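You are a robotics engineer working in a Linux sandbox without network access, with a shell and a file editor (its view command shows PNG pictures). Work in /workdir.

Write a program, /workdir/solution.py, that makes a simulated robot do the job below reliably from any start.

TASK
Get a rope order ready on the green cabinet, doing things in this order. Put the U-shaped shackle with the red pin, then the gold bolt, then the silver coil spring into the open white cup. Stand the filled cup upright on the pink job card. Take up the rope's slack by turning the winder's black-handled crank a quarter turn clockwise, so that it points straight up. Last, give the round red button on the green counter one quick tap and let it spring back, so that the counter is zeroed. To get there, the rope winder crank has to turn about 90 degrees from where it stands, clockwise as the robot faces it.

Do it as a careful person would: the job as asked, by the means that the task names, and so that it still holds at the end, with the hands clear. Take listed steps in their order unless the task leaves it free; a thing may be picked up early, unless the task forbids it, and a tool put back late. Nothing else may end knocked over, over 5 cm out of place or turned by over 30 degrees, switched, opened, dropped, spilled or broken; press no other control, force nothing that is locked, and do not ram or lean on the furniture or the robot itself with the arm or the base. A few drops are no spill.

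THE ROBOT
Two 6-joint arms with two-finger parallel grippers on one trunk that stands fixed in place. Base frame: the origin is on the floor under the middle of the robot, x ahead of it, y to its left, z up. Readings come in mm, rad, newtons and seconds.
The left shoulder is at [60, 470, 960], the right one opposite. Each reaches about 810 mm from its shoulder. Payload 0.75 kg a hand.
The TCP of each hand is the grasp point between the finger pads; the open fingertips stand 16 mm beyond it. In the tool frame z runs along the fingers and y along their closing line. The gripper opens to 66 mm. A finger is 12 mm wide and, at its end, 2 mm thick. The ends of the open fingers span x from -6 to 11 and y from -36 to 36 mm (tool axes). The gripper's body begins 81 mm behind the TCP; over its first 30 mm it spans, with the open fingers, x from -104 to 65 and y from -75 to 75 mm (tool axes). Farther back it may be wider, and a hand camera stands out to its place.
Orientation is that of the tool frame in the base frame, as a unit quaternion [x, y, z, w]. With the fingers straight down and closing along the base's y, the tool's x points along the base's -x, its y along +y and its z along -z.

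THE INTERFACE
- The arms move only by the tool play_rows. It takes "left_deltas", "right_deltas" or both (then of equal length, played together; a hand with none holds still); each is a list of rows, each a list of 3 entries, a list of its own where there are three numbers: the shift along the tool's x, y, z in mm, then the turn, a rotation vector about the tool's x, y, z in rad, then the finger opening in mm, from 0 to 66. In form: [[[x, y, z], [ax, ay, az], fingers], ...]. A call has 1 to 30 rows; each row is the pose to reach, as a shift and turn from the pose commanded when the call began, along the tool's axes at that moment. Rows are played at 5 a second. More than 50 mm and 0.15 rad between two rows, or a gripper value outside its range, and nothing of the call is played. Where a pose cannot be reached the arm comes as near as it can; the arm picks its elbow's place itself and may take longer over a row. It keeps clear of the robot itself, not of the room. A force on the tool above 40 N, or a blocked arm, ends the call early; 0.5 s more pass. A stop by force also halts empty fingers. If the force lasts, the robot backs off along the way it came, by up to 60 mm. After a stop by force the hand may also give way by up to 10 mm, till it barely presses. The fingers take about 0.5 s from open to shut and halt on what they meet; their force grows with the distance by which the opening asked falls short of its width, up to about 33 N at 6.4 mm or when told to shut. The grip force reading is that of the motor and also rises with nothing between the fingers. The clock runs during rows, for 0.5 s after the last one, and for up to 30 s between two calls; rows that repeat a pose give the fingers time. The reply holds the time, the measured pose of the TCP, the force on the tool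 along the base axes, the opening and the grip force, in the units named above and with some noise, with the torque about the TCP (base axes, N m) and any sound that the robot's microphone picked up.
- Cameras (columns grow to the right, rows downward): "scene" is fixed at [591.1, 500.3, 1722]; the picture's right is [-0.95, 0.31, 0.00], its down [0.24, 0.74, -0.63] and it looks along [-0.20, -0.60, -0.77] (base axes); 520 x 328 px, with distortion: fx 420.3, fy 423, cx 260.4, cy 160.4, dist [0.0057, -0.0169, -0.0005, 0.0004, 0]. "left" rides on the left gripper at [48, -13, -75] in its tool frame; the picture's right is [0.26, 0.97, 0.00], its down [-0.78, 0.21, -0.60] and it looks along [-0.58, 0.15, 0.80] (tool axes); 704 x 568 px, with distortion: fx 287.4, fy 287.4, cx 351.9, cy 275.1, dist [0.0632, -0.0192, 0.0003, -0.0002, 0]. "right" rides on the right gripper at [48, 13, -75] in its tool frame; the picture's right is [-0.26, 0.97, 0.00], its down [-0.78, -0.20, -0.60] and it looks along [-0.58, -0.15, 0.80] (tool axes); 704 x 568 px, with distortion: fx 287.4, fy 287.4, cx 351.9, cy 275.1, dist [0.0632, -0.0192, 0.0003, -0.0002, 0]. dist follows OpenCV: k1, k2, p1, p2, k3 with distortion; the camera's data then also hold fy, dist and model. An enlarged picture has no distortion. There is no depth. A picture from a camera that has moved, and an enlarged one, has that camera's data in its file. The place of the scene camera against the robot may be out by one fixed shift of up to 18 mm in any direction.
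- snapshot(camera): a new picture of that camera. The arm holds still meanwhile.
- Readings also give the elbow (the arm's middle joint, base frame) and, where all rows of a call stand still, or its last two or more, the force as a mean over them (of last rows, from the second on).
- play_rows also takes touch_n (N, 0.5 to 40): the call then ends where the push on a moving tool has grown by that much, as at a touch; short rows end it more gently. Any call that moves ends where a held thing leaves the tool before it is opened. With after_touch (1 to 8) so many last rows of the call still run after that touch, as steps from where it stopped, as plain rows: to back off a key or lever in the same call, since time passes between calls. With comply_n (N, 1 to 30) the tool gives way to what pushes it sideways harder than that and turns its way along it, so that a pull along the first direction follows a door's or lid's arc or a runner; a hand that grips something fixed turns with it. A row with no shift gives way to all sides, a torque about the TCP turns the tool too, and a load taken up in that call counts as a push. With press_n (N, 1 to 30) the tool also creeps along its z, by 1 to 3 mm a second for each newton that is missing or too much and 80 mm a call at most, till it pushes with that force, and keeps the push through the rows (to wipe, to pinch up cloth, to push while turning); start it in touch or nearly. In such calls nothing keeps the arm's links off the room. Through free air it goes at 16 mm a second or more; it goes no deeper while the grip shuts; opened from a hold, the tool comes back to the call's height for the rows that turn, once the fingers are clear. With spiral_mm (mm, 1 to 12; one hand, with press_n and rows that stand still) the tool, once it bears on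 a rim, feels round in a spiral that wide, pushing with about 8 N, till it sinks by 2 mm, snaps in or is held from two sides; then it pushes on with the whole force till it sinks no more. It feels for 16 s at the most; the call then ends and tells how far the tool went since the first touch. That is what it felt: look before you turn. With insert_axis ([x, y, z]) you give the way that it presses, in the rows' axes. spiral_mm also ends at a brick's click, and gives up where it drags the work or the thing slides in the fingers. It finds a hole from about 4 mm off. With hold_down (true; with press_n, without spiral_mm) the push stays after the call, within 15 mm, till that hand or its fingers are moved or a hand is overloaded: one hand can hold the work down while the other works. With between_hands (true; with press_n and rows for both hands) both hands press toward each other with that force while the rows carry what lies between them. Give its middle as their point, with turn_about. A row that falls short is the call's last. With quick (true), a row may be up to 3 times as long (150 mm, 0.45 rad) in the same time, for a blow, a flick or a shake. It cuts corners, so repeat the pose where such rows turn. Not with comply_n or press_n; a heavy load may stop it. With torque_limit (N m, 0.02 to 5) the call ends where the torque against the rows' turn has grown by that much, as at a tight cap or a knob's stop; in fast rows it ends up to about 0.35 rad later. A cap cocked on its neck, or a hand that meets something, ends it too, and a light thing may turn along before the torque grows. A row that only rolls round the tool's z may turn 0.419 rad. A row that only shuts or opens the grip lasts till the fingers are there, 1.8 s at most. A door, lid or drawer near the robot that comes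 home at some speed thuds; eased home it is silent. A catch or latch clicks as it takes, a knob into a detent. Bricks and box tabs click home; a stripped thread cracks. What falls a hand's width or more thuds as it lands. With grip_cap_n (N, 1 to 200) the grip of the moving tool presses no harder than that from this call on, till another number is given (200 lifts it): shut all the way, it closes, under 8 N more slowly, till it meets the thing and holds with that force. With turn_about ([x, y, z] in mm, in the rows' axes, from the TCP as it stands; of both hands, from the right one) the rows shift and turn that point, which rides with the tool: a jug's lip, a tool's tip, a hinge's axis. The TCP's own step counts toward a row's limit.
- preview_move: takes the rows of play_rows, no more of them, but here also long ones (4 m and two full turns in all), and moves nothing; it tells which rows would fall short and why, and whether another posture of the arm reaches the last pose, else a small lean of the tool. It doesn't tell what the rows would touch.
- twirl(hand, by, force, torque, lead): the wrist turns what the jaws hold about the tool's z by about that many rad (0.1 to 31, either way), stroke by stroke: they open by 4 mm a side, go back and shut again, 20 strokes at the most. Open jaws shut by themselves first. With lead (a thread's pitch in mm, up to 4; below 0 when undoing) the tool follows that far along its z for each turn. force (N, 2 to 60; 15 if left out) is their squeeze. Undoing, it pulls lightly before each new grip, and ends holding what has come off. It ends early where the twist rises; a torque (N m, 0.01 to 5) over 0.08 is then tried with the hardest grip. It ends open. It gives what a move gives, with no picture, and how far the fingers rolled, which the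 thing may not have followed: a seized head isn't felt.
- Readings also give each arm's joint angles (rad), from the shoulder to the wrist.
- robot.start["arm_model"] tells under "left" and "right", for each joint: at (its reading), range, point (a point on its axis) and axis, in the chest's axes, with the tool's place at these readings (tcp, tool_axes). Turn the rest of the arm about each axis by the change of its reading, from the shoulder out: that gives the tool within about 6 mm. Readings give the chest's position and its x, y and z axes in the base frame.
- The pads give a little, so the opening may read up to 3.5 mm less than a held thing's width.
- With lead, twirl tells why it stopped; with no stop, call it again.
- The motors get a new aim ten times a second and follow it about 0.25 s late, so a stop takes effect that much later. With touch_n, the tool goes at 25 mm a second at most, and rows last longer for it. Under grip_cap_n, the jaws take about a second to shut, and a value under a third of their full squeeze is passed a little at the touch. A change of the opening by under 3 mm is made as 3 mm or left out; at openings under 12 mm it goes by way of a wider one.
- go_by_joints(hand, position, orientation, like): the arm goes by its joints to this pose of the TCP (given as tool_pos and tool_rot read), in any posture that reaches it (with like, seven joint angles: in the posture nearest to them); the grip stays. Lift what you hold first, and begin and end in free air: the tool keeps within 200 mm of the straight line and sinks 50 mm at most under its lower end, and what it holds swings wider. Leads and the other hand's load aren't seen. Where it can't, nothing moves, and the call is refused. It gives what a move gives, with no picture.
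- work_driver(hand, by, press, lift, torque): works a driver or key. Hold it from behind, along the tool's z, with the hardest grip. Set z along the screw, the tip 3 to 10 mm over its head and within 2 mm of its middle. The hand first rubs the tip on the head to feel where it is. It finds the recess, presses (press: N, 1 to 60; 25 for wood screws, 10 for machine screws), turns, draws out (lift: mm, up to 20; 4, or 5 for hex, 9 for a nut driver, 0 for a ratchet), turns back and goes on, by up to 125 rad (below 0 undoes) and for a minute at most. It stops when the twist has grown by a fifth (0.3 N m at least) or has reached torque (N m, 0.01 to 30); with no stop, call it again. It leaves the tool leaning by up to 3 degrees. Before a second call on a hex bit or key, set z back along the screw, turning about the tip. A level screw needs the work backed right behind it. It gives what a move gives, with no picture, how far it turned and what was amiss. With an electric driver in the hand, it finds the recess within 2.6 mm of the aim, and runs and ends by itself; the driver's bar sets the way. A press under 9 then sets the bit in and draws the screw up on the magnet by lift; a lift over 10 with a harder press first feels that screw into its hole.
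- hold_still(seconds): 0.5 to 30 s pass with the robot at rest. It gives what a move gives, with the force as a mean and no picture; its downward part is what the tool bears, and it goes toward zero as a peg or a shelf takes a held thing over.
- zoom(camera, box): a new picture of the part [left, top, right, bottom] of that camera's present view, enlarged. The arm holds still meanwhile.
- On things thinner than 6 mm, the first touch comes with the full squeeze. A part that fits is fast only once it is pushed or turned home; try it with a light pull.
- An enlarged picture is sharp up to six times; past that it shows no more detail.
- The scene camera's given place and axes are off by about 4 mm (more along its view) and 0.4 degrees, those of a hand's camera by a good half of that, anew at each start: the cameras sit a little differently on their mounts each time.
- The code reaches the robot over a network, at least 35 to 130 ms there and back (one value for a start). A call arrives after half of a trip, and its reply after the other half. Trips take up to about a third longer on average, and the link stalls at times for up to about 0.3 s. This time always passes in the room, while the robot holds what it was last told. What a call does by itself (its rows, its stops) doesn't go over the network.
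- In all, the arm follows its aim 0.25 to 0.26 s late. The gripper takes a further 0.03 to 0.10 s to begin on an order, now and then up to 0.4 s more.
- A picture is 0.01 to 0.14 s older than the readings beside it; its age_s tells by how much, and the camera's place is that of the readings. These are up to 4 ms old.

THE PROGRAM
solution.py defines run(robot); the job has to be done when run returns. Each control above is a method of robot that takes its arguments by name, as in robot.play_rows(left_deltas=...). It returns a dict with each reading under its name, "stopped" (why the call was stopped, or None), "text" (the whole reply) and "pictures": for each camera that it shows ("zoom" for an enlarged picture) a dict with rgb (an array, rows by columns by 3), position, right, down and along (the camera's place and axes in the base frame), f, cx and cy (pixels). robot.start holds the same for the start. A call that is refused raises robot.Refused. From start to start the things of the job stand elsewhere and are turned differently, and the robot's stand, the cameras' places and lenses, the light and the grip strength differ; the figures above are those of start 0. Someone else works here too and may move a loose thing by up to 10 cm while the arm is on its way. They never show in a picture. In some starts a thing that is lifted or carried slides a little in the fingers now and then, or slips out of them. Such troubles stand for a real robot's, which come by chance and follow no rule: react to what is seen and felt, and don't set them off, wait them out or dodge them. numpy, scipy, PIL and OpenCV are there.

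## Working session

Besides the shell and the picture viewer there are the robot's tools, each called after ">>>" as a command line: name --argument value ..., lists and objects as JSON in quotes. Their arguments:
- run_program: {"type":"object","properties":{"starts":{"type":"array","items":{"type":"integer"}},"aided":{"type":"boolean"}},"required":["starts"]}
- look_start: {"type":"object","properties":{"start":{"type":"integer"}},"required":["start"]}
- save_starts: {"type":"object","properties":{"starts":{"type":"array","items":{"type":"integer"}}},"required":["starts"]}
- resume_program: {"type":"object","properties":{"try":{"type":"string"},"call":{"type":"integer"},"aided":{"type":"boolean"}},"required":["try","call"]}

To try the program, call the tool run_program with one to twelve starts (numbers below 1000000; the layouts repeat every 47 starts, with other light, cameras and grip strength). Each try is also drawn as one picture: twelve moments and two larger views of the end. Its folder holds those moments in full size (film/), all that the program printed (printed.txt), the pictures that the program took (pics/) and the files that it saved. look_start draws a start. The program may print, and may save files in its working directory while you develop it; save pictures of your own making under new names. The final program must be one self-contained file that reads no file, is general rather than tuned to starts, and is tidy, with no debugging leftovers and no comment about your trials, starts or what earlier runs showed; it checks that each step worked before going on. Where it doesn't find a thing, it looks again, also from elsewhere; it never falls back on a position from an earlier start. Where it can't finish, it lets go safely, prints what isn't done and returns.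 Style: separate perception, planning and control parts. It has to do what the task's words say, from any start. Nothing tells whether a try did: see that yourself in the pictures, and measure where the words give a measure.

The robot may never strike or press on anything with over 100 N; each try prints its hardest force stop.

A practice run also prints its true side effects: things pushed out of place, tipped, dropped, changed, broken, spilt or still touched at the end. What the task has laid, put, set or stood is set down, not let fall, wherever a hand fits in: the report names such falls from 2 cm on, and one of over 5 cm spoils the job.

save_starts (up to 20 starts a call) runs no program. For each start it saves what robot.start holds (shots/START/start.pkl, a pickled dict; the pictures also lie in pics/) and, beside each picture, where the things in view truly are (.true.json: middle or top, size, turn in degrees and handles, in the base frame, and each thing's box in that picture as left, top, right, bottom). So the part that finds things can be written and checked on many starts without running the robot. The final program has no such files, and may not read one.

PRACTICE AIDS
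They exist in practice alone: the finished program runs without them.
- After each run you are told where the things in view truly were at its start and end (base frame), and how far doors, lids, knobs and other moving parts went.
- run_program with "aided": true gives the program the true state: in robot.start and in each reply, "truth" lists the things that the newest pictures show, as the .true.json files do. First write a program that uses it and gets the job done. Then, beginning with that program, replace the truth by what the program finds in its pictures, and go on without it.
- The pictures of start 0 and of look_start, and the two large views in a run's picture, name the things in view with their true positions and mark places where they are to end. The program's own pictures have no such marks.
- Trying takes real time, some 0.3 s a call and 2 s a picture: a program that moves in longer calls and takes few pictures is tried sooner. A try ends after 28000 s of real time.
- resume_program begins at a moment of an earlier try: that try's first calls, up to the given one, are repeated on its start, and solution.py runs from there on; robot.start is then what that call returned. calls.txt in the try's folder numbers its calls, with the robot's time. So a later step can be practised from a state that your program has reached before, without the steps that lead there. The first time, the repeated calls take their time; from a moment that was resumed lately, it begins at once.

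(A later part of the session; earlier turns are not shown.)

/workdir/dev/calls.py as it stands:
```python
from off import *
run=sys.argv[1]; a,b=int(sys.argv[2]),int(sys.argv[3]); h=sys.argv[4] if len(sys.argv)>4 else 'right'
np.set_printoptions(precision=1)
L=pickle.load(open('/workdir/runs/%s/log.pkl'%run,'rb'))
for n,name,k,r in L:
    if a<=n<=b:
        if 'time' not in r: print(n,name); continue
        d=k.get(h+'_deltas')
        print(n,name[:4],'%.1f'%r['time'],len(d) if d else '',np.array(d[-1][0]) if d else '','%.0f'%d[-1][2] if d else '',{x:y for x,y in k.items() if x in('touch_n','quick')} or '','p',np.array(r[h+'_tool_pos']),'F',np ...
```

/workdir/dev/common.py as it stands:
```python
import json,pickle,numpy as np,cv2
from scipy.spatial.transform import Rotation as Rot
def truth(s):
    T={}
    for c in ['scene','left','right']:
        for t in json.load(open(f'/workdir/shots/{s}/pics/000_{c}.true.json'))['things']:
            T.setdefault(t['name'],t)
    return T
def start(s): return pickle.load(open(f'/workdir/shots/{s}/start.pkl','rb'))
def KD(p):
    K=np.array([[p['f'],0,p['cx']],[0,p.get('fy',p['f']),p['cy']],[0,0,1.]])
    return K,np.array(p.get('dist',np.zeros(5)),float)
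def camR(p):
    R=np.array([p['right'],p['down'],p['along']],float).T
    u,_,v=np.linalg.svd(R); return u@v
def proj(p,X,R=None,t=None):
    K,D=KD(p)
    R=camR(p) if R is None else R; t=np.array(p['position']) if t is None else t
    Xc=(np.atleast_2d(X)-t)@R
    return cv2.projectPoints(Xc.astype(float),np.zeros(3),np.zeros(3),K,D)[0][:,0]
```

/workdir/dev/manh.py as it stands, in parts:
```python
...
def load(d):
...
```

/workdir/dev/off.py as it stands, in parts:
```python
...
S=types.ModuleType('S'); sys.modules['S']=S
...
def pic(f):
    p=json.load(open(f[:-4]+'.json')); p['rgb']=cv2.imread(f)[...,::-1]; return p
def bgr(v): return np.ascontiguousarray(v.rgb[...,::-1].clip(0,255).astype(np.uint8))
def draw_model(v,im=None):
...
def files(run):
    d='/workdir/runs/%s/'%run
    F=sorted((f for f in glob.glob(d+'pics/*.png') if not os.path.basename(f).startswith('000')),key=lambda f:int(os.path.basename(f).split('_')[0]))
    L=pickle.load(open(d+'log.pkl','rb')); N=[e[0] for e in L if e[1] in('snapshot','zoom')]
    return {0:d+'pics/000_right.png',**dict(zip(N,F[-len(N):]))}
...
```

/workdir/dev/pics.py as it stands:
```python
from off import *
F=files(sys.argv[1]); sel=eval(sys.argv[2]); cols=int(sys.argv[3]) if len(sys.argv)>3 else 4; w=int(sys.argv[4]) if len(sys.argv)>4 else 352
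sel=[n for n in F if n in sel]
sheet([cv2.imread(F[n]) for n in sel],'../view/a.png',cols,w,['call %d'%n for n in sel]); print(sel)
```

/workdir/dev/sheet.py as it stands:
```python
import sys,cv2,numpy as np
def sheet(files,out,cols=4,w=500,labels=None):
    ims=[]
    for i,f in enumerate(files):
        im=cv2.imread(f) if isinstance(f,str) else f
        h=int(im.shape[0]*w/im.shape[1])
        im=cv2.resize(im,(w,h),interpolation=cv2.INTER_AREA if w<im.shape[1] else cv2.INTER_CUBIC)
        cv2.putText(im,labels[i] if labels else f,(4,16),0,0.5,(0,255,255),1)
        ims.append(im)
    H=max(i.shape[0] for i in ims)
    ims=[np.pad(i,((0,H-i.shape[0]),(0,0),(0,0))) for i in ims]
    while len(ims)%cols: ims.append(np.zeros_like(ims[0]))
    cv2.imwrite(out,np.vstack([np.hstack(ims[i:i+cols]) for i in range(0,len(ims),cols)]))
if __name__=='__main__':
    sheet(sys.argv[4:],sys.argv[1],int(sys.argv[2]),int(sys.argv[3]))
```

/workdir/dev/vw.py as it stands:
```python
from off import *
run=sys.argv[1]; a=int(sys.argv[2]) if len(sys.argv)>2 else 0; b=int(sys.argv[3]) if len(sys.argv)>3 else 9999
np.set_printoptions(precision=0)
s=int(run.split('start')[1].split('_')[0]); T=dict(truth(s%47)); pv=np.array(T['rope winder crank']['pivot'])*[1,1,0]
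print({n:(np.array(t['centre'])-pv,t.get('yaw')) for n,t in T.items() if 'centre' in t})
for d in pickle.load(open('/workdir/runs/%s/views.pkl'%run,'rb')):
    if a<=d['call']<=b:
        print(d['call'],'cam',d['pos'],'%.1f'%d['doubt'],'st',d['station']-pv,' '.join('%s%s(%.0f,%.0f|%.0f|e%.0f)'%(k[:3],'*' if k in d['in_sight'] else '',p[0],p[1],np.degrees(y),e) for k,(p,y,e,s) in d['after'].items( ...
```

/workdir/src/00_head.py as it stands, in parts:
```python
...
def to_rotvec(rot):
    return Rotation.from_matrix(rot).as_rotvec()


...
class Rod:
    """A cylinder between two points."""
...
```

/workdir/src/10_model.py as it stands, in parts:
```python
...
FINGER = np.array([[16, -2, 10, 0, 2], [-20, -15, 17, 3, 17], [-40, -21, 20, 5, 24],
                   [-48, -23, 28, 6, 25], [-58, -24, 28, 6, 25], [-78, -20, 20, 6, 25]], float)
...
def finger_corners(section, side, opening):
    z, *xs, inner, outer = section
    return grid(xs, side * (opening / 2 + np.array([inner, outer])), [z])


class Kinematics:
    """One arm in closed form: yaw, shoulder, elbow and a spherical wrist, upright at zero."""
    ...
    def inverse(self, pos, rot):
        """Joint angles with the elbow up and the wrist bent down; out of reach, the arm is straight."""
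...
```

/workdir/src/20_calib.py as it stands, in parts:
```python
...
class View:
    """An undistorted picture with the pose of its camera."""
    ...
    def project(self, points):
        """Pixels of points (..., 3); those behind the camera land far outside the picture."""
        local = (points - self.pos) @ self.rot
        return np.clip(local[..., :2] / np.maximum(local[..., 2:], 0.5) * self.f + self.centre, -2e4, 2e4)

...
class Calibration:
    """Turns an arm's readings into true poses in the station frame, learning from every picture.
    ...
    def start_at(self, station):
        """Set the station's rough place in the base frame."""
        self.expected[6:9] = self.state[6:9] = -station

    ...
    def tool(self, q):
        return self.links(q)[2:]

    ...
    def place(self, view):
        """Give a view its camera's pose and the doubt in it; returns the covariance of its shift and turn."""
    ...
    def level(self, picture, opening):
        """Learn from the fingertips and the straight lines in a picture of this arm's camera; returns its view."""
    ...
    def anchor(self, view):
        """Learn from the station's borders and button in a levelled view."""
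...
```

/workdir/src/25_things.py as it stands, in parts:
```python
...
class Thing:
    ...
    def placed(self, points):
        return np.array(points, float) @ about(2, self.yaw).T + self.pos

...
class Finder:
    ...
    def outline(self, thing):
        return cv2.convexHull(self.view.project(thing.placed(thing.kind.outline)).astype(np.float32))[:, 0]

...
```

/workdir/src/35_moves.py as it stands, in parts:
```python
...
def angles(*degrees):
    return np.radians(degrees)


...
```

```bash
cd /workdir/dev; python3 pics.py 015_start4 "[71,85,111,136]" 2 520; python3 calls.py 015_start4 71 80 | cut -c1-170;  python3 calls.py 015_start4 136 143 | cut -c1-170; python3 - <<'E'
from common import truth
import json
for s in (0,1,2,3,4):
    T=dict(truth(s)); print(s,T['coil spring'])
E
```

```text
[71, 85, 111, 136]
71 snapshot
72 play 91.2 5 [ 4.2 -4.2  9.3] 42  p [451.6  38.  948.1] F [-15.5 -20.1  -2.4] w 42.0 q3 0.79 
73 play 92.0 1 [-4.7 -4.7 11.7] 42  p [458.   45.7 940.2] F [-15.7 -21.   -2.5] w 42.0 q3 0.76 
74 play 93.0 2 [ -5.9  -4.7 -18.2] 42  p [457.5  44.6 937.4] F [18.  25.6  2.9] w 42.0 q3 0.77 
75 play 93.8 1 [2.7 3.7 1.6] 42  p [456.   43.4 932.6] F [18.3 24.4 -0.3] w 42.0 q3 0.79 
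76 play 95.6 6 [ 5.4  6.1 48.8] 42  p [465.2  53.6 911.6] F [-18.2 -23.5  -3.5] w 42.0 q3 0.68 
77 play 97.0 3 [0. 0. 0.] 0  p [466.   53.8 912.1] F [-13.3 -16.5  -0.9] w 0.0 q3 0.67 
78 play 98.1 2 [0. 0. 0.] 42  p [466.1  53.6 908.1] F [7.1 9.8 4.2] w 41.7 q3 0.68 
79 play 99.5 4 [ -1.8  -5.8 -77.3] 42  p [446.4  33.1 957.2] F [17.1 22.8  0.3] w 41.7 q3 0.85 
80 play 101.5 7 [  32.6   32.9 -143.3] 66  p [ 374.9  -44.2 1072.4] F [11.7 15.5  4.8] w 65.6 q3 1.32 
136 snapshot
137 play 170.1 2 [ 4.5 -1.  11.7] 42  p [465.   29.3 945.6] F [-16.  -21.3  -5.3] w 42.0 q3 0.80 
138 play 170.9 1 [ 2.1  0.8 17.2] 42  p [468.8  35.9 929.8] F [-15.9 -20.8  -1.3] w 42.0 q3 0.76 
139 play 172.4 4 [ 0.8 -0.5 31.4] 42  p [478.6  49.5 902.6] F [-16.5 -21.3  -0.2] w 42.0 q3 0.64 
140 play 173.8 3 [0. 0. 0.] 0  p [479.1  50.7 903.5] F [-13.1 -17.5   0.2] w 14.6 q3 0.63 
141 play 175.6 6 [ -0.1   7.5 -67.8] 0  p [466.   32.8 941.7] F [19.3 24.4 -0.1] w 14.6 q3 0.77 
142 play 179.9 17 [-118.2    4.7 -128.1] 0  p [ 467.9 -119.7 1031.7] F [19.3 17.   4.8] w 14.6 q3 0.86 
143 play 180.7 1 [0. 0. 0.] 0  p [ 468.2 -120.6 1032. ] F [17.9 16.2  3.5] w 14.6 q3 0.86 
0 {'name': 'coil spring', 'centre': [498.0, -103.0, 889.0], 'size': [56.0, 21.0, 21.0], 'yaw': 3.0, 'tilt': 22, 'foot_top_z': [876.0, 903.0], 'box': [207, 185, 229, 199]}
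1 {'name': 'coil spring', 'centre': [330.0, -84.0, 889.0], 'size': [56.0, 21.0, 21.0], 'yaw': -35.0, 'tilt': 22, 'foot_top_z': [876.0, 903.0], 'box': [261, 195, 278, 211]}
2 {'name': 'coil spring', 'centre': [390.0, -177.0, 889.0], 'size': [56.0, 21.0, 21.0], 'yaw': -134.0, 'tilt': 22, 'foot_top_z': [876.0, 903.0], 'box': [256, 198, 268, 210]}
3 {'name': 'coil spring', 'centre': [430.0, -55.0, 889.0], 'size': [56.0, 21.0, 21.0], 'yaw': 157.0, 'tilt': 22, 'foot_top_z': [876.0, 903.0], 'box': [275, 173, 291, 185]}
4 {'name': 'coil spring', 'centre': [471.0, 57.0, 889.0], 'size': [56.0, 21.0, 21.0], 'yaw': -92.0, 'tilt': 22, 'foot_top_z': [876.0, 903.0], 'box': [213, 222, 226, 245]}
```

View /workdir/view/a.png

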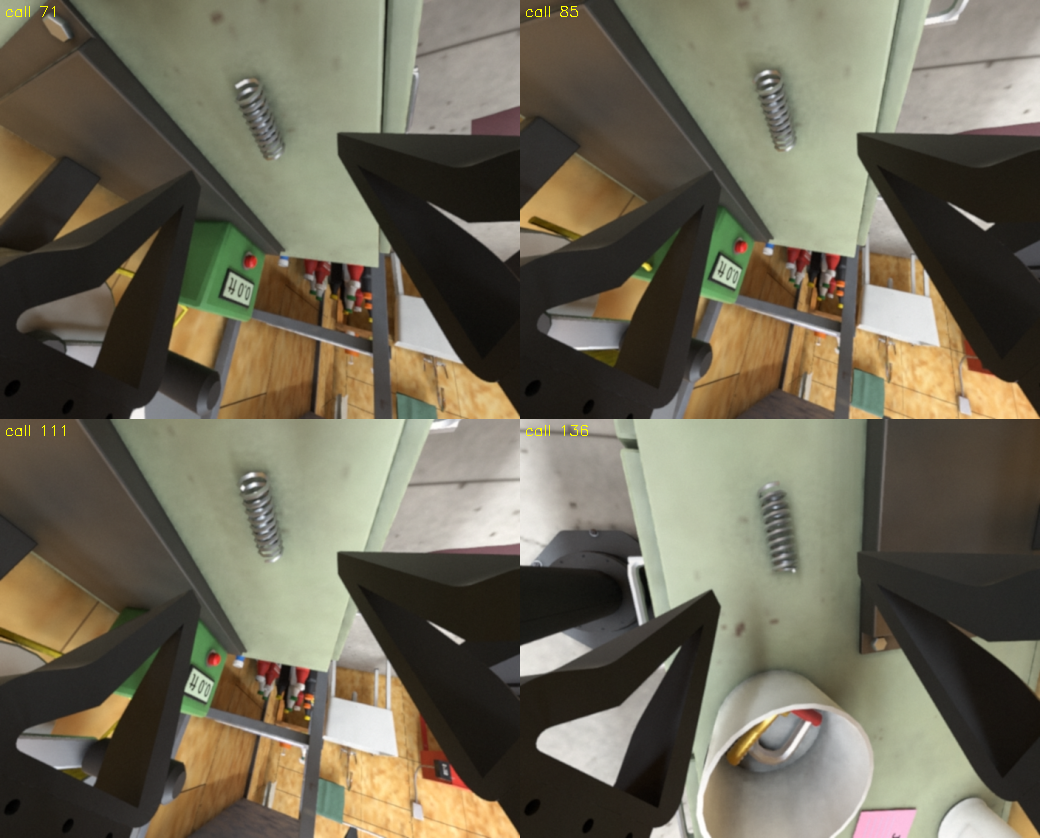

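```bash
cd /workdir; cat > solution.py <<'E'
def run(robot):
    robot.snapshot(camera='right')
    for w in (26,16,0):
        r=robot.play_rows(right_deltas=[[[0,0,0],[0,0,0],w]]*3); print(r['right_grip_width'],r['right_tool_pos'])
        robot.snapshot(camera='right')
E
sed -n 74,80p runs/015_start4/calls.txt | cut -c1-150
```

```text
74 93.0 s play_rows
75 93.8 s play_rows
76 95.6 s play_rows
77 97.0 s play_rows
78 98.1 s play_rows
79 99.5 s play_rows
80 101.5 s play_rows
```

>>> resume_program --try "015_start4" --call 76

```text
start 4: the program ran to its end; ended at 100 s after 7 calls; force stops 0; side effects: coil spring is still touched; picture: runs/016_start4/film.png
truly, at the start (base frame, mm): shackle middle [431.0, -334.0, 885.0], turned -110.0 degrees; stain cup middle [659.0, -158.0, 910.0], turned -95.0 degrees; hex bolt middle [500.0, -190.0, 891.0], turned -146.0 degrees; coil spring middle [471.0, 57.0, 889.0], turned -92.0 degrees; index card middle [570.0, -290.0, 881.0], turned -108.0 degrees; rope winder crank middle [634.0, 62.0, 1050.0], turned to 90.0 degrees (shut 0.0, open 360.0); counter reset button middle [561.0, 245.0, 935.0], slid to -0.0 (shut 0.0, open 6.0); rope reel middle [680.0, 250.0, 1180.0], turned to 55.8 degrees (shut 0.0, open 360.0); stock spares drawer middle [512.0, -243.0, 778.0], slid to 0.0 (shut 0.0, open 288.0); carburetor middle [467.0, -298.0, 763.0], turned -84.0 degrees
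truly, at the end (base frame, mm): stain cup middle [466.0, -91.0, 910.0], turned -80.0 degrees; coil spring middle [476.0, 57.0, 890.0], turned -90.0 degrees; index card middle [570.0, -290.0, 881.0], turned -108.0 degrees; rope winder crank middle [634.0, 62.0, 1050.0], turned to 90.0 degrees (shut 0.0, open 360.0); counter reset button middle [561.0, 245.0, 935.0], slid to -0.0 (shut 0.0, open 6.0); stock drivers drawer middle [512.0, 0.0, 778.0], slid to 0.0 (shut 0.0, open 288.0); screwdriver middle [511.0, 94.0, 746.0], turned 0.0 degrees; stock pliers drawer middle [512.0, 243.0, 778.0], slid to 0.0 (shut 0.0, open 288.0); stock sprockets drawer middle [512.0, 0.0, 641.0], slid to 0.0 (shut 0.0, open 288.0); stock spares drawer middle [512.0, -243.0, 778.0], slid to 0.0 (shut 0.0, open 288.0); stock pulleys drawer middle [512.0, 243.0, 641.0], slid to 0.0 (shut 0.0, open 288.0); carburetor middle [467.0, -298.0, 763.0], turned -84.0 degrees; rope reel middle [680.0, 250.0, 1180.0], turned to 55.8 degrees (shut 0.0, open 360.0); stock brushes drawer middle [512.0, -243.0, 641.0], slid to 0.0 (shut 0.0, open 288.0); new oil filter middle [700.0, -291.0, 917.0], turned -90.0 degrees; stock wire drawer middle [512.0, 0.0, 504.0], slid to 0.0 (shut 0.0, open 288.0)
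truly, parts that move: rope winder crank turns from 0 (shut) to 360 (open) degrees: 90 at the start, 90 to 90 on the way, 90 at the end; counter reset button slides from 0 (shut) to 6 (open) mm: -0 at the start, -0 to -0 on the way, -0 at the end; rope reel turns from 0 (shut) to 360 (open) degrees: 55.8 at the start, 55.8 to 55.8 on the way, 55.8 at the end; stock spares drawer slides from 0 (shut) to 288 (open) mm: 0 at the start, 0 to 0 on the way, 0 at the end; stock pliers drawer slides from 0 (shut) to 288 (open) mm: 0 at the start, 0 to 0 on the way, 0 at the end; organizer m4 drawer slides from 0 (shut) to 116 (open) mm: -0 at the start, -0 to -0 on the way, -0 at the end; stock drivers drawer slides from 0 (shut) to 288 (open) mm: 0 at the start, 0 to 0 on the way, 0 at the end; stock brushes drawer slides from 0 (shut) to 288 (open) mm: 0 at the start, 0 to 0 on the way, 0 at the end
26.0 [465.8, 53.2, 911.2]
16.0 [466.2, 54.2, 909.9]
0.0 [466.5, 53.4, 911.5]
```

```bash
cd /workdir/dev; ls ../runs/016_start4/pics/*.png; python3 - <<'E'
import cv2,glob
from sheet import sheet
F=sorted(f for f in glob.glob('/workdir/runs/016_start4/pics/*right.png'))[-4:]
sheet([cv2.imread(f)[80:380,200:520] for f in F],'../view/a.png',4,300,[f[-14:] for f in F])
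E
```

```text
../runs/016_start4/pics/093_right.png
../runs/016_start4/pics/096_right.png
../runs/016_start4/pics/098_right.png
../runs/016_start4/pics/100_right.png
```

View /workdir/view/a.png

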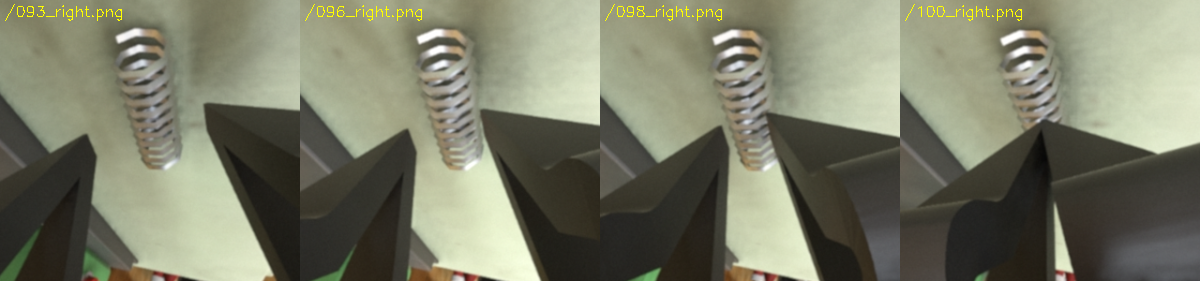

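```bash
cd /workdir/dev; cat > t25.py <<'E'
from off import *
run='015_start4'
L=pickle.load(open('/workdir/runs/%s/log.pkl'%run,'rb')); st=L[0][3]; F=files(run)
k=S.Kinematics(st['arm_model']['right'],np.array(st['chest position'])); p=dict(st['pictures']['right']); p['rgb']=cv2.imread(F[0])[...,::-1]
C=S.Calibration(k,k.angles(st['right_joint angles']),S.View(p)); pv=np.array([570.,60,0]); C.start_at(pv+[4,1,0]); last=st
for n,name,kk,r in L[1:]:
    if 'time' in r: last=r
    if name=='snapshot' and n<=71:
        p=dict(r['pictures']['right']); p['rgb']=cv2.imread(F[n])[...,::-1]
        v=C.level(p,last['right_grip_width']); a=v.pos.copy(); C.anchor(v); print(n,v.pos,v.pos-a,len(v.marks),np.degrees(C.state[:6]),C.state[6:12]+np.r_[pv,0,0,0])
for n in (70,76,77,139):
    q=k.angles(L[n][3]['right_joint angles']); pos,rot=C.tool(q); tips=np.vstack([S.finger_corners(S.FINGER[0],s,L[n][3]['right_grip_width']) for s in (1,-1)])@rot.T+pos
    print(n,np.degrees(q),pos,rot[:,2],rot[:,1],'tips z',tips[:,2])
p=pic('/workdir/runs/016_start4/pics/093_right.png')
v=S.View(p); rot=v.rot@C.mount[1].T; pos=v.pos-rot@C.mount[0]; v.q=k.inverse(pos,rot); C.place(v); print('pred',v.pos); r0=v.rot.copy()
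im=bgr(v); t=S.Thing(S.SPRING,np.array([-103.,-4,880]),np.radians(91))
h=cv2.convexHull(v.project(S.Rod(*t.placed([(-28,0,9),(28,0,9)]),9).outline()).astype(np.int32)); cv2.polylines(im,[h],True,(0,0,255),1)
v.marks=[]; im=draw_model(v,im)
v=C.level(p,42); C.anchor(v); print('after',v.pos,np.degrees(S.to_rotvec(v.rot@r0.T)),len(v.marks))
cv2.imwrite('../view/a.png',im)
E
python3 t25.py
```

```text
6 [-206.3  -361.33 1205.21] [ 7.21 -7.81  1.31] 6 [-0.29 -0.06 -0.06  3.39 -1.24  2.72] [ 2.93 -7.76  0.84 -1.2  -2.36  0.74]
9 [-133.64 -335.84 1154.87] [-0.23 -1.15 -0.35] 6 [-1.06 -0.07 -0.08  3.56 -1.2   1.95] [-0.11 -3.62  0.59 -1.05 -2.32  1.  ]
12 [-171.14 -229.28 1130.99] [-1.51  0.47  0.42] 6 [-1.05 -0.14 -0.2   3.56 -1.2   1.86] [-2.5  -3.51 -0.38 -1.46 -2.17  1.37]
15 [ -52.02 -277.89 1024.26] [-0.02 -0.35 -0.62] 4 [-1.08 -0.03 -0.24  3.51 -1.26  1.82] [-2.9  -3.4  -0.2  -1.29 -2.29  1.23]
27 [-186.22 -220.67 1102.41] [-0.28  0.11  0.12] 6 [-1.12 -0.03 -0.22  3.49 -1.26  1.76] [-3.24 -2.91  0.05 -1.25 -2.3   1.09]
30 [-166.21 -433.51 1031.67] [ 0.13  0.48 -0.6 ] 6 [-1.17 -0.08 -0.17  3.38 -1.22  1.73] [-3.18 -1.68 -0.33 -1.32 -2.58  1.25]
38 [-150.15 -186.94 1075.7 ] [-0.01 -0.02  0.13] 2 [-1.21 -0.13 -0.13  3.37 -1.22  1.71] [-3.33 -1.32 -0.46 -1.29 -2.63  1.2 ]
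48 [-153.65 -183.18 1079.11] [-0.22  0.05  0.14] 6 [-1.25 -0.17 -0.09  3.36 -1.24  1.68] [-3.72 -0.97 -0.41 -1.27 -2.66  1.13]
51 [-145.97 -289.07  999.67] [ 0.11  0.01 -0.11] 4 [-1.25 -0.18 -0.09  3.36 -1.24  1.7 ] [-3.62 -0.98 -0.7  -1.22 -2.66  1.13]
61 [-169.68 -198.12 1067.69] [-0. -0.  0.] 0 [-1.26 -0.18 -0.07  3.37 -1.26  1.71] [-3.71 -0.94 -0.53 -1.22 -2.66  1.14]
68 [-163.68 -197.89 1065.68] [-0.    0.1   0.02] 4 [-1.26 -0.16 -0.1   3.37 -1.24  1.71] [-3.68 -0.83 -0.44 -1.22 -2.66  1.12]
71 [-166.02  -86.04 1005.  ] [-0.55  0.15  0.08] 8 [-1.16 -0.22  0.01  3.34 -1.34  1.78] [-3.54 -1.37 -0.44 -1.33 -2.62  1.24]
70 [ 56.49  44.    46.29 -12.89  65.09 -27.5 ] [-125.95  -22.93  957.52] [ 0.37  0.28 -0.89] [-0.93  0.17 -0.34] tips z [932.84 932.16 929.   928.32 955.16 955.83 951.32 952.  ]
76 [ 53.92  52.31  38.9   -6.3   62.62 -42.91] [-103.3    -6.5   914.87] [ 0.32  0.34 -0.88] [-0.94 -0.02 -0.34] tips z [894.12 893.43 890.33 889.64 908.59 909.27 904.8  905.48]
77 [ 53.8   52.43  38.62  -5.9   62.68 -43.09] [-102.84   -6.07  915.35] [ 0.31  0.35 -0.88] [-0.94 -0.02 -0.34] tips z [901.85 901.17 898.   897.32 901.85 902.54 898.   898.69]
139 [ 51.51  54.32  36.61  -1.38  62.68 127.2 ] [-89.81 -10.45 906.96] [ 0.28  0.38 -0.88] [0.93 0.12 0.34] tips z [899.39 900.07 903.24 903.93 885.   884.32 888.86 888.17]
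pred [-130.41  -76.13  961.89]
after [-130.76  -76.17  962.02] [ 0.06 -0.04 -0.  ] 2
```

View /workdir/view/a.png

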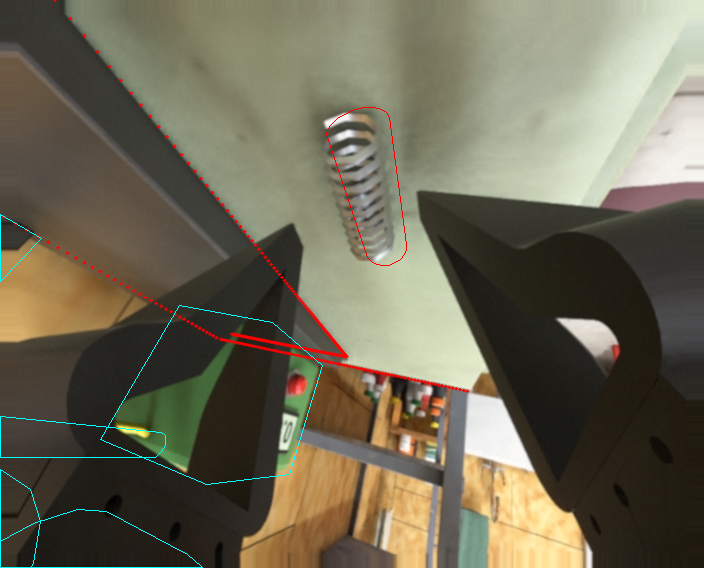

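```bash
cd /workdir/dev; C=4 P=330 python3 dbg.py 015_start4 card "[168,211,223,241]"; python3 vw.py 015_start1 | grep -n "" | sed -n 12,22p | cut -c1-160
```

```text
call 168 old (array([  -0.5, -351. ]), 25) doubt 0.6 -> False
    [   0.5 -348. ] yaw 72 rate 0.29 seen 0.09 err 8.2 fill 0.99 spill 0.00 gr 0.67 hits 0.99
call 211 old (array([   0.5, -349. ]), 25) doubt 0.5 -> False
    [  -3.  -351.5] yaw 73 rate 0.34 seen 0.15 err 7.9 fill 0.90 spill 0.00 gr 0.54 hits 0.90
call 223 old (array([   0.5, -349. ]), 25) doubt 0.4 -> False
    [  -9.5 -349. ] yaw 72 rate 0.00 seen 0.00 err 46.4 fill 0.97 spill 0.00 gr 0.40 hits 0.14
call 241 old (array([   0.5, -349. ]), 25) doubt 0.4 -> False
    [   0.5 -349. ] yaw 72 rate 0.00 seen 0.00 err 46.1 fill 0.00 spill 0.00 gr nan hits 0.00
12:55 cam [-168. -107. 1032.] 0.7 st [ 6.  0. -1.] cup*(16,-158|0|e4) oil*(110,-313|0|e8) car*(-11,-311|90|e5) spr*(-142,-144|143|e3)
13:63 cam [ -44. -176. 1080.] 0.8 st [ 5.  0. -1.] cup*(16,-158|0|e4) oil*(107,-312|0|e6) car*(-12,-310|90|e8)
14:70 cam [ -46. -174. 1078.] 0.8 st [ 5.  0. -1.] cup*(16,-158|0|e4) oil*(107,-312|0|e7) car*(-12,-310|90|e8) spr(29,-160|0|e25)
15:73 cam [ -77. -215. 1083.] 0.7 st [ 5.  0. -1.] cup*(18,-158|0|e4) oil(107,-312|0|e7) car(-12,-310|90|e8)
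16:85 cam [ -89. -336. 1119.] 0.7 st [ 5.  0. -1.] oil*(106,-310|0|e4) car(-12,-310|90|e25) cup*(-14,-311|0|e3)
17:88 cam [-123. -343. 1178.] 0.7 st [ 5.  0. -1.] oil*(107,-310|0|e5) car(-12,-310|90|e25) cup*(-12,-312|0|e4)
18:91 cam [ -66. -373. 1138.] 0.7 st [ 5.  1. -1.] oil*(106,-310|0|e8) car(-12,-310|90|e25) cup*(-14,-311|0|e3)
19:94 cam [-169. -344. 1227.] 0.6 st [ 5.  1. -1.] oil*(107,-310|0|e7) car(-12,-310|90|e25) cup*(-10,-312|0|e4)
20:97 cam [ -72. -292. 1169.] 0.5 st [ 5.  0. -1.] oil*(106,-310|0|e4) car(-12,-310|90|e25) cup(-10,-312|0|e4)
21:100 cam [-190. -371. 1156.] 0.6 st [ 5.  0. -1.] oil*(108,-310|0|e6) car(-12,-310|90|e25) cup*(-10,-312|0|e6)
22:103 cam [-184. -241. 1155.] 0.5 st [ 5.  1. -0.] oil(108,-310|0|e6) car(-12,-310|90|e25) cup*(-10,-315|0|e5)/workdir/dev/dbg.py:12: RuntimeWarning: Mean of empty slice.
  print('   ',t.pos[:2],'yaw %.0f rate %.2f seen %.2f err %.1f fill %.2f spill %.2f gr %.2f hits %.2f'%(np.degrees(t.yaw),r,t.seen,t.error,(ins>0).sum()/max(1,(ins!=0).sum()),(ar>0).sum()/max(1,(ar!=0).sum()),F.silhouette(t,F.ground,mg)[0].mean(),(ins>0).sum()/area/max(t.seen,.01)))
numpy/_core/_methods.py:144: RuntimeWarning: invalid value encountered in scalar divide
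  ret = ret.dtype.type(ret / rcount)
```

View /workdir/view/a.png

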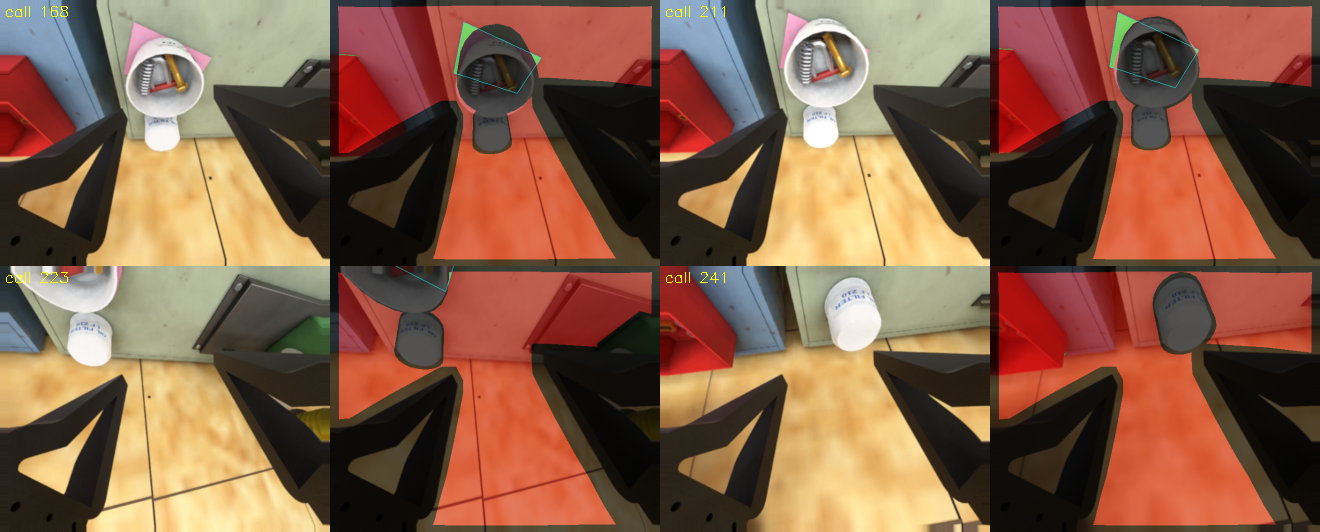

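```bash
cd /workdir/dev; for r in 014_start0 015_start2 015_start3; do echo == $r; grep -v "in cup" ../runs/$r/printed.txt | cut -c1-220 | tail -22; done; python3 - <<'E'
import pickle,numpy as np
for r in ('014_start0','015_start2','015_start3'):
    L=pickle.load(open('/workdir/runs/%s/log.pkl'%r,'rb'))
    for i,(n,name,k,rep) in enumerate(L):
        if name=='play_rows' and 'click' in rep['text']:
            h='left' if 'left_deltas' in k else 'right'
            for m,nm,kk,rr in L[i-1:i+2]:
                print(r,m,h,rr['time'],rr[h+'_tool_pos'],rr[h+'_wrist_force'],rr[h+'_joint angles'][3],rr['stopped'],[np.round(x[0],0).tolist() for x in kk[h+'_deltas']])
E
```

```text
== 014_start0
  at spring [-0.7  1.2  0.7] [3.5, 2.0, 6.1] [0.7 0.7 1.1 0.  1.1 0.7]
  width 17.8 33.2 [-1.   1.   0.1]
  opened 25.8 26.2 0.1
  at cup [ 1. -1. -0.] [5.3, 2.5, 6.8] [ 0.5  0.6  1.1  0.   1.2 -0.5]
  width 1.8 32.8 [-0.6 -0.7 -1.4]
  stood [ 1.3 -0.9  0.8] 1.8 [11.2, 4.0, 11.8] [ 0.3  0.5  1.3  0.   1.2 -0.5]
  cup [(array([  75., -365.,  880.]), 3, np.float64(0.96)), (array([  75. , -365.5,  880. ]), 8, np.float64(0.58))]
  at crank [ 1.1 -0.4 -0.3] [-10.3, 17.2, 0.7] [-1.1  0.6  1.4  1.6  1.4 -0.4]
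  width 21.7 [ 1.6 -1.3  0.1]
  turned 20.0 [ 1.7 -0.3 -1.7] [19.6  0.1  0.1] [0.7, 1.4, -8.9] [-0.12, 0.09, -0.29] 21.7
  turned 45.0 [ 0.8  0.4 -2.7] [44.5  0.2 -0.1] [-6.5, 15.7, -0.4] [-0.26, 0.03, 0.41] 21.7
  turned 70.0 [ 1.4  1.7 -2.2] [69.5  0.3  0.2] [-7.6, 14.0, 0.4] [-0.19, 0.18, 0.58] 21.7
  turned 90.0 [ 1.5  1.2 -1.5] [89.9  0.2  0.2] [-9.5, 16.4, -0.2] [-0.14, -0.04, 0.63] 21.7
  before tap [-13.7   0.3   0.9] [-8.9, 10.2, 2.3]
   [call 136: heard: click]
  after tap [-28.8  -0.3  -2.5] ght_grip_force: 0.1
right_joint angles: [0.36, -0.269, 0.0, 1.679, -0.021, 1.728, 0.066]
right_elbow: [39.1, -478.0, 1264.9]
left joints allow a turn about the tool's z of: [5.061, -0.873]
chest position: [-0.1, 0.0, 959.9]
chest axes: [[1.0, 0.0, 0.0], [0.0, 1.0, 0.0], [0.0, 0.0, 1.0]]
heard: click
== 015_start2
 take cup [ 1.3 -2.1  0.1] 4.8
 take shackle [0.  0.8 0.7] 46.6
 fill [-0.6 -0.1 -3. ] 46.6 1.11
 wedged 46.6 51.1
 take bolt [ 0.1 -1.   0.4] 18.1
 fill [-0.8  0.2 -1.1] 18.1 1.21
 take spring [0.5 1.  0.4] 18.1
 fill [-1.  -0.2 -2.5] 17.8 1.12
 card [ 42.  150.5   0. ] [0. 0. 0.]
 take cup [-0.1 -0.  -1.6] 1.9
 card [2.3 5.6 0. ] [0. 0. 0.]
   crank -1.0 0.71
 wound [90.  90.8] [-8.3, 20.3, -0.3]
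   crank 88.75259778045537 0.71
   [call 130 stopped: stopped in row 3 (left hand): the force on the tool passed its limit at 40 N (the readings are from after the stop); the commanded pose is now the mea]
   [call 130: heard: click]
 tap 1 True 2
== 015_start3
 take shackle [-0.5  0.2  0.5] 46.5
   [call 51 stopped: stopped in row 9 (right hand): the held thing left the tool; the commanded pose is now the measured one]
Trouble: what was held slipped out of the fingers
 take bolt [ 0.8 -0.5  0.8] 18.2
 fill [ 0.6 -1.9  1.3] 18.2 1.23
 take spring [0.  0.2 0.9] 18.8
 fill [-0.3 -0.1  0. ] 18.8 1.19
 card [-36.5 141.    0. ] [0. 0. 0.]
 take cup [ 0.2 -3.3 -1.3] 4.0
   [call 101 stopped: stopped in row 8 (right hand): the held thing left the tool; the commanded pose is now the measured one]
Trouble: what was held slipped out of the fingers
 card [-17.  34.   0.] [0. 0. 0.]
 take cup [-0.3  1.3 -1.4] 4.0
 card [-0.8 16.6  0. ] [0. 0. 0.]
 take cup [0.2 1.2 0.5] 4.3
 card [2. 2. 0.] [0. 0. 0.]
   crank -1.0 0.75
 wound [90.  89.8] [-10.4, 18.9, 0.0]
   crank 86.75685724600372 0.70
   [call 164 stopped: stopped in row 3 (left hand): the force on the tool passed its limit at 40 N (the readings are from after the stop); the commanded pose is now the mea]
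   [call 164: heard: click]
 tap 1 True 2Traceback (most recent call last):
  File "<stdin>", line 8, in <module>
KeyError: 'time'
```

```bash
cd /workdir/dev; cat > taps.py <<'E'
import pickle,numpy as np,sys
for r in sys.argv[1:]:
    L=pickle.load(open('/workdir/runs/%s/log.pkl'%r,'rb'))
    for i,(n,name,k,rep) in enumerate(L):
        if name=='play_rows' and 'heard: click' in rep['text']:
            h='left' if 'left_deltas' in k else 'right'
            for m,nm,kk,rr in L[i-1:i+2]:
                if 'time' in rr: print(r,m,h,rr['time'],rr[h+'_tool_pos'],rr[h+'_wrist_force'],rr[h+'_joint angles'][3],rr['stopped'],[np.round(x[0],0).tolist() for x in kk[h+'_deltas']])
E
python3 taps.py 014_start0 015_start2 015_start3; head -30 ../runs/015_start3/printed.txt | cut -c1-200
```

```text
014_start0 136 left 174.1 [464.2, 194.9, 939.5] [10.8, -11.9, -7.2] 1.864 None [[-12.0, -8.0, 24.0], [-12.0, -8.0, 24.0], [-8.0, 4.0, -8.0], [-0.0, 8.0, -21.0]]
014_start0 137 left 175.3 [434.8, 178.9, 973.7] [0.8, 0.9, -9.0] 1.848 None [[-6.0, -5.0, -15.0], [-13.0, -9.0, -29.0], [-18.0, -11.0, -46.0]]
015_start2 129 left 174.9 [467.4, 133.9, 940.2] [-10.2, 12.4, 1.7] 1.862 None [[-5.0, 1.0, 11.0], [-10.0, 2.0, 22.0]]
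015_start2 130 left 176.0 [487.2, 130.7, 939.6] [-3.8, 1.1, -0.2] 1.794 stopped in row 3 (left hand): the force on the tool passed its limit at 40 N (the readings are from after the stop); the commanded pose is now the measured one [[-14.0, 2.0, 29.0], [-14.0, 2.0, 29.0], [-9.0, 1.0, -6.0], [1.0, 1.0, -22.0]]
015_start2 131 left 177.6 [423.2, 133.3, 984.0] [9.5, -13.5, -4.2] 1.925 None [[-12.0, -1.0, -13.0], [-15.0, -1.0, -30.0], [-14.0, -0.0, -48.0], [-13.0, -0.0, -66.0], [-12.0, 0.0, -84.0]]
015_start3 163 left 210.4 [490.4, 205.5, 949.6] [-11.7, 9.7, 2.9] 1.794 None [[-9.0, -7.0, 9.0], [-14.0, -11.0, 23.0]]
015_start3 164 left 211.6 [510.6, 203.3, 946.6] [-3.1, -1.8, 0.7] 1.721 stopped in row 3 (left hand): the force on the tool passed its limit at 40 N (the readings are from after the stop); the commanded pose is now the measured one [[-11.0, -9.0, 29.0], [-11.0, -9.0, 29.0], [-6.0, 1.0, -6.0], [3.0, 7.0, -21.0]]
015_start3 165 left 213.3 [448.5, 186.7, 993.1] [9.9, -13.4, -4.7] 1.805 None [[-13.0, -0.0, -13.0], [-18.0, 1.0, -29.0], [-18.0, 4.0, -47.0], [-18.0, 6.0, -66.0], [-18.0, 9.0, -84.0]]
 take cup [ 0.7  0.7 -1.8] 4.6
   [call 21 stopped: stopped in row 1 (right hand): the held thing left the tool; the commanded pose is now the measured one]
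Trouble: what was held slipped out of the fingers
 take cup [-1.2 -2.  -0.4] 2.0
 take shackle [-0.5  0.2  0.5] 46.5
   [call 51 stopped: stopped in row 9 (right hand): the held thing left the tool; the commanded pose is now the measured one]
Trouble: what was held slipped out of the fingers
   in cup shackle 481.5
 take bolt [ 0.8 -0.5  0.8] 18.2
 fill [ 0.6 -1.9  1.3] 18.2 1.23
   in cup bolt 666.75
 take spring [0.  0.2 0.9] 18.8
 fill [-0.3 -0.1  0. ] 18.8 1.19
   in cup spring 0.58
 card [-36.5 141.    0. ] [0. 0. 0.]
 take cup [ 0.2 -3.3 -1.3] 4.0
   [call 101 stopped: stopped in row 8 (right hand): the held thing left the tool; the commanded pose is now the measured one]
Trouble: what was held slipped out of the fingers
 card [-17.  34.   0.] [0. 0. 0.]
 take cup [-0.3  1.3 -1.4] 4.0
 card [-0.8 16.6  0. ] [0. 0. 0.]
 take cup [0.2 1.2 0.5] 4.3
 card [2. 2. 0.] [0. 0. 0.]
   crank -1.0 0.75
 wound [90.  89.8] [-10.4, 18.9, 0.0]
   crank 86.75685724600372 0.70
   [call 164 stopped: stopped in row 3 (left hand): the force on the tool passed its limit at 40 N (the readings are from after the stop); the commanded pose is now the mea]
   [call 164: heard: click]
 tap 1 True 2
```

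```bash
cd /workdir/dev; cat > rel.py <<'E'
import pickle,numpy as np,sys
for r in sys.argv[1:]:
    L=pickle.load(open('/workdir/runs/%s/log.pkl'%r,'rb'))
    for i,(n,name,k,rep) in enumerate(L):
        if name=='play_rows' and 'right_deltas' in k and 48<k['right_deltas'][-1][2]<54 and L[i-1][2].get('right_deltas',[[0,0,9]])[-1][2]==0:
            for m,nm,kk,rr in L[i-2:i+5]:
                if 'time' in rr and nm=='play_rows': print(r,m,rr['time'],rr['right_tool_pos'],rr['right_wrist_force'],rr['right_grip_width'],rr['right_grip_force'],'cmd %.1f'%kk['right_deltas'][-1][2],len(kk['right_deltas']))
            print()
E
python3 rel.py 014_start0 015_start1 015_start2 015_start4
```

```text
014_start0 41 52.3 [585.9, -216.2, 973.4] [4.9, 3.7, 7.3] 45.8 32.6 cmd 0.0 3
014_start0 42 54.8 [586.3, -215.4, 913.0] [4.3, 2.8, 6.3] 45.8 33.3 cmd 0.0 9
014_start0 43 55.8 [587.2, -216.0, 910.6] [8.3, 5.2, 6.2] 50.0 0.2 cmd 50.3 2
014_start0 44 57.6 [589.2, -216.3, 983.3] [-1.9, -1.5, -8.8] 50.0 0.0 cmd 50.3 6
014_start0 45 58.7 [579.3, -221.9, 1020.5] [-1.8, -0.8, -8.7] 66.1 0.1 cmd 66.0 2
014_start0 46 59.5 [579.3, -222.4, 1021.6] [-1.5, -0.3, -8.9] 66.1 0.0 cmd 66.0 1

015_start1 24 29.7 [497.0, -96.3, 969.1] [-24.3, -21.7, -9.1] 46.8 32.0 cmd 0.0 3
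015_start1 25 31.3 [494.1, -97.1, 911.6] [24.2, 19.3, 2.0] 46.8 32.1 cmd 0.0 5
015_start1 26 33.7 [494.6, -97.4, 912.4] [-0.3, -2.6, -0.2] 47.6 0.1 cmd 51.3 2
015_start1 27 35.4 [493.6, -97.7, 911.9] [-16.9, -14.9, -0.2] 47.6 4.1 cmd 46.8 2
015_start1 28 36.3 [494.8, -95.6, 923.7] [-7.2, -5.4, -8.1] 47.6 3.5 cmd 46.8 2
015_start1 29 38.1 [495.1, -96.0, 923.9] [-2.5, -2.5, -0.4] 51.8 0.0 cmd 51.3 2
015_start1 30 39.3 [496.5, -97.8, 971.6] [-1.0, -0.6, -9.0] 51.8 0.0 cmd 51.3 3

015_start2 37 47.3 [579.6, -255.4, 975.6] [26.0, 9.7, 3.8] 46.6 33.1 cmd 0.0 2
015_start2 38 49.5 [578.2, -257.4, 913.3] [3.3, 3.3, 6.7] 46.6 32.8 cmd 0.0 8
015_start2 39 55.5 [578.4, -257.5, 913.0] [7.0, 2.3, 7.8] 46.6 0.0 cmd 51.1 2
015_start2 40 56.5 [578.5, -257.5, 913.1] [5.6, 3.2, 8.0] 46.6 0.1 cmd 46.6 2
015_start2 41 58.1 [578.8, -257.8, 921.6] [5.9, 3.3, -4.9] 45.9 0.1 cmd 46.6 5
015_start2 42 59.3 [579.3, -257.8, 923.7] [-5.4, -1.2, -7.7] 51.1 0.0 cmd 51.1 2
015_start2 43 60.5 [578.8, -256.1, 974.5] [-2.4, -0.8, -8.7] 51.1 0.0 cmd 51.1 3

015_start4 39 48.8 [472.1, -89.8, 971.4] [2.0, 2.2, 5.1] 46.4 32.6 cmd 0.0 3
015_start4 40 50.9 [471.7, -88.3, 910.0] [4.6, 4.3, 10.8] 46.4 33.2 cmd 0.0 8
015_start4 41 56.7 [471.9, -87.8, 910.0] [7.5, 6.7, 11.2] 46.8 0.1 cmd 50.9 2
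015_start4 42 57.9 [472.2, -87.5, 909.7] [-4.5, -4.4, 3.4] 46.4 32.3 cmd 46.4 2
015_start4 43 59.5 [472.6, -86.6, 916.5] [-2.0, -2.1, -8.7] 46.4 33.1 cmd 46.4 5
015_start4 44 60.7 [472.7, -85.8, 917.3] [12.3, 12.2, -2.9] 50.3 0.0 cmd 50.9 2
015_start4 45 61.9 [473.2, -85.3, 970.4] [0.6, 0.3, -7.3] 50.3 0.1 cmd 50.9 3
```

```bash
cd /workdir; cat > solution.py <<'E'
def run(robot):
    robot.hold_still(seconds=1)
    robot.snapshot(camera='right')
E
cd dev; python3 calls.py 015_start3 47 56 | cut -c1-150; python3 calls.py 015_start3 19 22 | cut -c1-150;  python3 calls.py 015_start3 98 102 | cut -c1-150
```

```text
47 play 55.7 1 [ 0.3 -0.5 18.3] 66  p [ 393.5 -198.5  929.8] F [3.6 1.5 6.5] w 66.0 q3 1.60 
48 play 57.2 4 [ 1.8  0.5 33.3] 66  p [ 391.7 -198.6  896.2] F [3.  3.  6.7] w 66.0 q3 1.66 
49 play 58.6 3 [0. 0. 0.] 0  p [ 391.6 -199.   895.8] F [-6.1 -5.6  5. ] w 46.5 q3 1.66 
50 play 60.4 6 [ -0.7   2.8 -66.8] 0  p [ 391.5 -197.9  940.9] F [ -1.4  -0.5 -10.3] w 46.5 q3 1.58 
51 play 63.7 9 [-138.4   52.   -53.8] 0  p [ 536.9 -211.4 1011.8] F [11.6  6.1  5.5] w 0.0 q3 0.90 stopped in row 9 (right hand): the held thing left 
52 go_b 64.6     p [ 537.6 -211.5 1011. ] F [-20.  -11.   -8.2] w 0.0 q3 0.90 
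53 play 65.7 2 [ 43.2  -0.8 -53.5] 66  p [ 498.9 -234.6 1043.6] F [16.8  9.2  6.7] w 66.0 q3 1.26 
54 play 66.5 1 [0. 0. 0.] 66  p [ 497.4 -235.5 1041.8] F [18.3 10.6  6.6] w 66.0 q3 1.27 
55 snapshot
56 play 69.2 8 [165.   -9.9  48.3] 66  p [ 370.8 -306.4  954.4] F [12.9  6.5  1.7] w 66.0 q3 1.89 
19 play 22.5 3 [0. 0. 0.] 0  p [ 593.9 -146.5  933.3] F [-16.7  -9.   -0.5] w 4.6 q3 1.09 
20 play 24.3 5 [-22.1  -7.4 -45.8] 0  p [ 593.8 -149.3  957.9] F [-2.9 -0.8 -9.7] w 7.6 q3 1.02 
21 play 25.2 6 [ 70.   47.8 -37.4] 0  p [ 594.5 -149.6  963.5] F [-5.5 -1.9 -1.8] w 0.0 q3 1.02 stopped in row 1 (right hand): the held thing left the
22 go_b 26.1     p [ 594.4 -149.1  964. ] F [-7.9 -4.3 -6.6] w 0.0 q3 1.02 
98 play 120.8 4 [ 0.3  0.1 33. ] 24  p [ 479.  -193.5  930.6] F [2.8 3.  6.7] w 23.8 q3 1.24 
99 play 122.2 3 [0. 0. 0.] 0  p [ 479.5 -194.1  929.5] F [-3.4 -1.1  6.2] w 4.0 q3 1.24 
100 play 124.1 6 [ -5.2  -3.1 -58. ] 0  p [ 480.  -191.   958.5] F [ -0.9  -1.7 -12.2] w 4.0 q3 1.16 
101 play 127.1 8 [  94.5 -104.6   16.7] 0  p [ 522.8 -324.1  959.2] F [2.2 2.2 0.7] w 0.0 q3 1.27 stopped in row 8 (right hand): the held thing left t
102 go_b 127.9     p [ 523.1 -326.1  956.8] F [20.4  8.3  2.6] w 0.0 q3 1.28 
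```

>>> resume_program --try "015_start3" --call 51

```text
start 3: the program ran to its end; ended at 66 s after 2 calls; force stops 0; side effects: shackle was dropped, not set down; shackle was let fall 10 cm into its place; picture: runs/017_start3/film.png
truly, at the start (base frame, mm): shackle middle [386.0, -195.0, 885.0], turned -24.0 degrees; stain cup middle [631.0, -183.0, 910.0], turned 167.0 degrees; hex bolt middle [369.0, -311.0, 891.0], turned 79.0 degrees; coil spring middle [430.0, -55.0, 889.0], turned 157.0 degrees; index card middle [557.0, -359.0, 881.0], turned -112.0 degrees; rope winder crank middle [584.0, 12.0, 1050.0], turned to 90.0 degrees (shut 0.0, open 360.0); counter reset button middle [511.0, 195.0, 935.0], slid to -0.0 (shut 0.0, open 6.0); rope reel middle [630.0, 200.0, 1180.0], turned to 55.8 degrees (shut 0.0, open 360.0); stock spares drawer middle [462.0, -293.0, 778.0], slid to 0.0 (shut 0.0, open 288.0); stock drivers drawer middle [462.0, -50.0, 778.0], slid to 0.0 (shut 0.0, open 288.0); screwdriver middle [497.0, -101.0, 746.0], turned 21.0 degrees; carburetor middle [417.0, -348.0, 763.0], turned -84.0 degrees; stock pliers drawer middle [462.0, 193.0, 778.0], slid to 0.0 (shut 0.0, open 288.0); screwdriver middle [461.0, 44.0, 746.0], turned 0.0 degrees
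truly, at the end (base frame, mm): shackle middle [530.0, -210.0, 889.0], turned 98.0 degrees; stain cup middle [522.0, -219.0, 910.0], turned 150.0 degrees; hex bolt middle [369.0, -311.0, 891.0], turned 79.0 degrees; coil spring middle [430.0, -55.0, 889.0], turned 157.0 degrees; index card middle [557.0, -359.0, 881.0], turned -112.0 degrees; rope winder crank middle [584.0, 12.0, 1050.0], turned to 90.0 degrees (shut 0.0, open 360.0); counter reset button middle [511.0, 195.0, 935.0], slid to -0.0 (shut 0.0, open 6.0); new oil filter middle [687.0, -300.0, 917.0], turned -90.0 degrees; stock spares drawer middle [462.0, -293.0, 778.0], slid to 0.0 (shut 0.0, open 288.0); stock drivers drawer middle [462.0, -50.0, 778.0], slid to 0.0 (shut 0.0, open 288.0); screwdriver middle [497.0, -101.0, 746.0], turned 21.0 degrees; carburetor middle [417.0, -348.0, 763.0], turned -84.0 degrees; rope reel middle [630.0, 200.0, 1180.0], turned to 55.8 degrees (shut 0.0, open 360.0); screwdriver middle [461.0, 44.0, 746.0], turned 0.0 degrees; stock brushes drawer middle [462.0, -293.0, 641.0], slid to 0.0 (shut 0.0, open 288.0); stock pliers drawer middle [462.0, 193.0, 778.0], slid to 0.0 (shut 0.0, open 288.0)
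truly, parts that move: rope winder crank turns from 0 (shut) to 360 (open) degrees: 90 at the start, 90 to 90 on the way, 90 at the end; counter reset button slides from 0 (shut) to 6 (open) mm: -0 at the start, -0 to -0 on the way, -0 at the end; rope reel turns from 0 (shut) to 360 (open) degrees: 55.8 at the start, 55.8 to 55.8 on the way, 55.8 at the end; stock spares drawer slides from 0 (shut) to 288 (open) mm: 0 at the start, 0 to 0 on the way, 0 at the end; stock drivers drawer slides from 0 (shut) to 288 (open) mm: 0 at the start, 0 to 0 on the way, 0 at the end; stock pliers drawer slides from 0 (shut) to 288 (open) mm: 0 at the start, 0 to 0 on the way, 0 at the end; organizer m4 drawer slides from 0 (shut) to 116 (open) mm: -0 at the start, -0 to -0 on the way, -0 at the end; organizer 5/16 drawer slides from 0 (shut) to 116 (open) mm: 0 at the start, 0 to 0 on the way, 0 at the end
```

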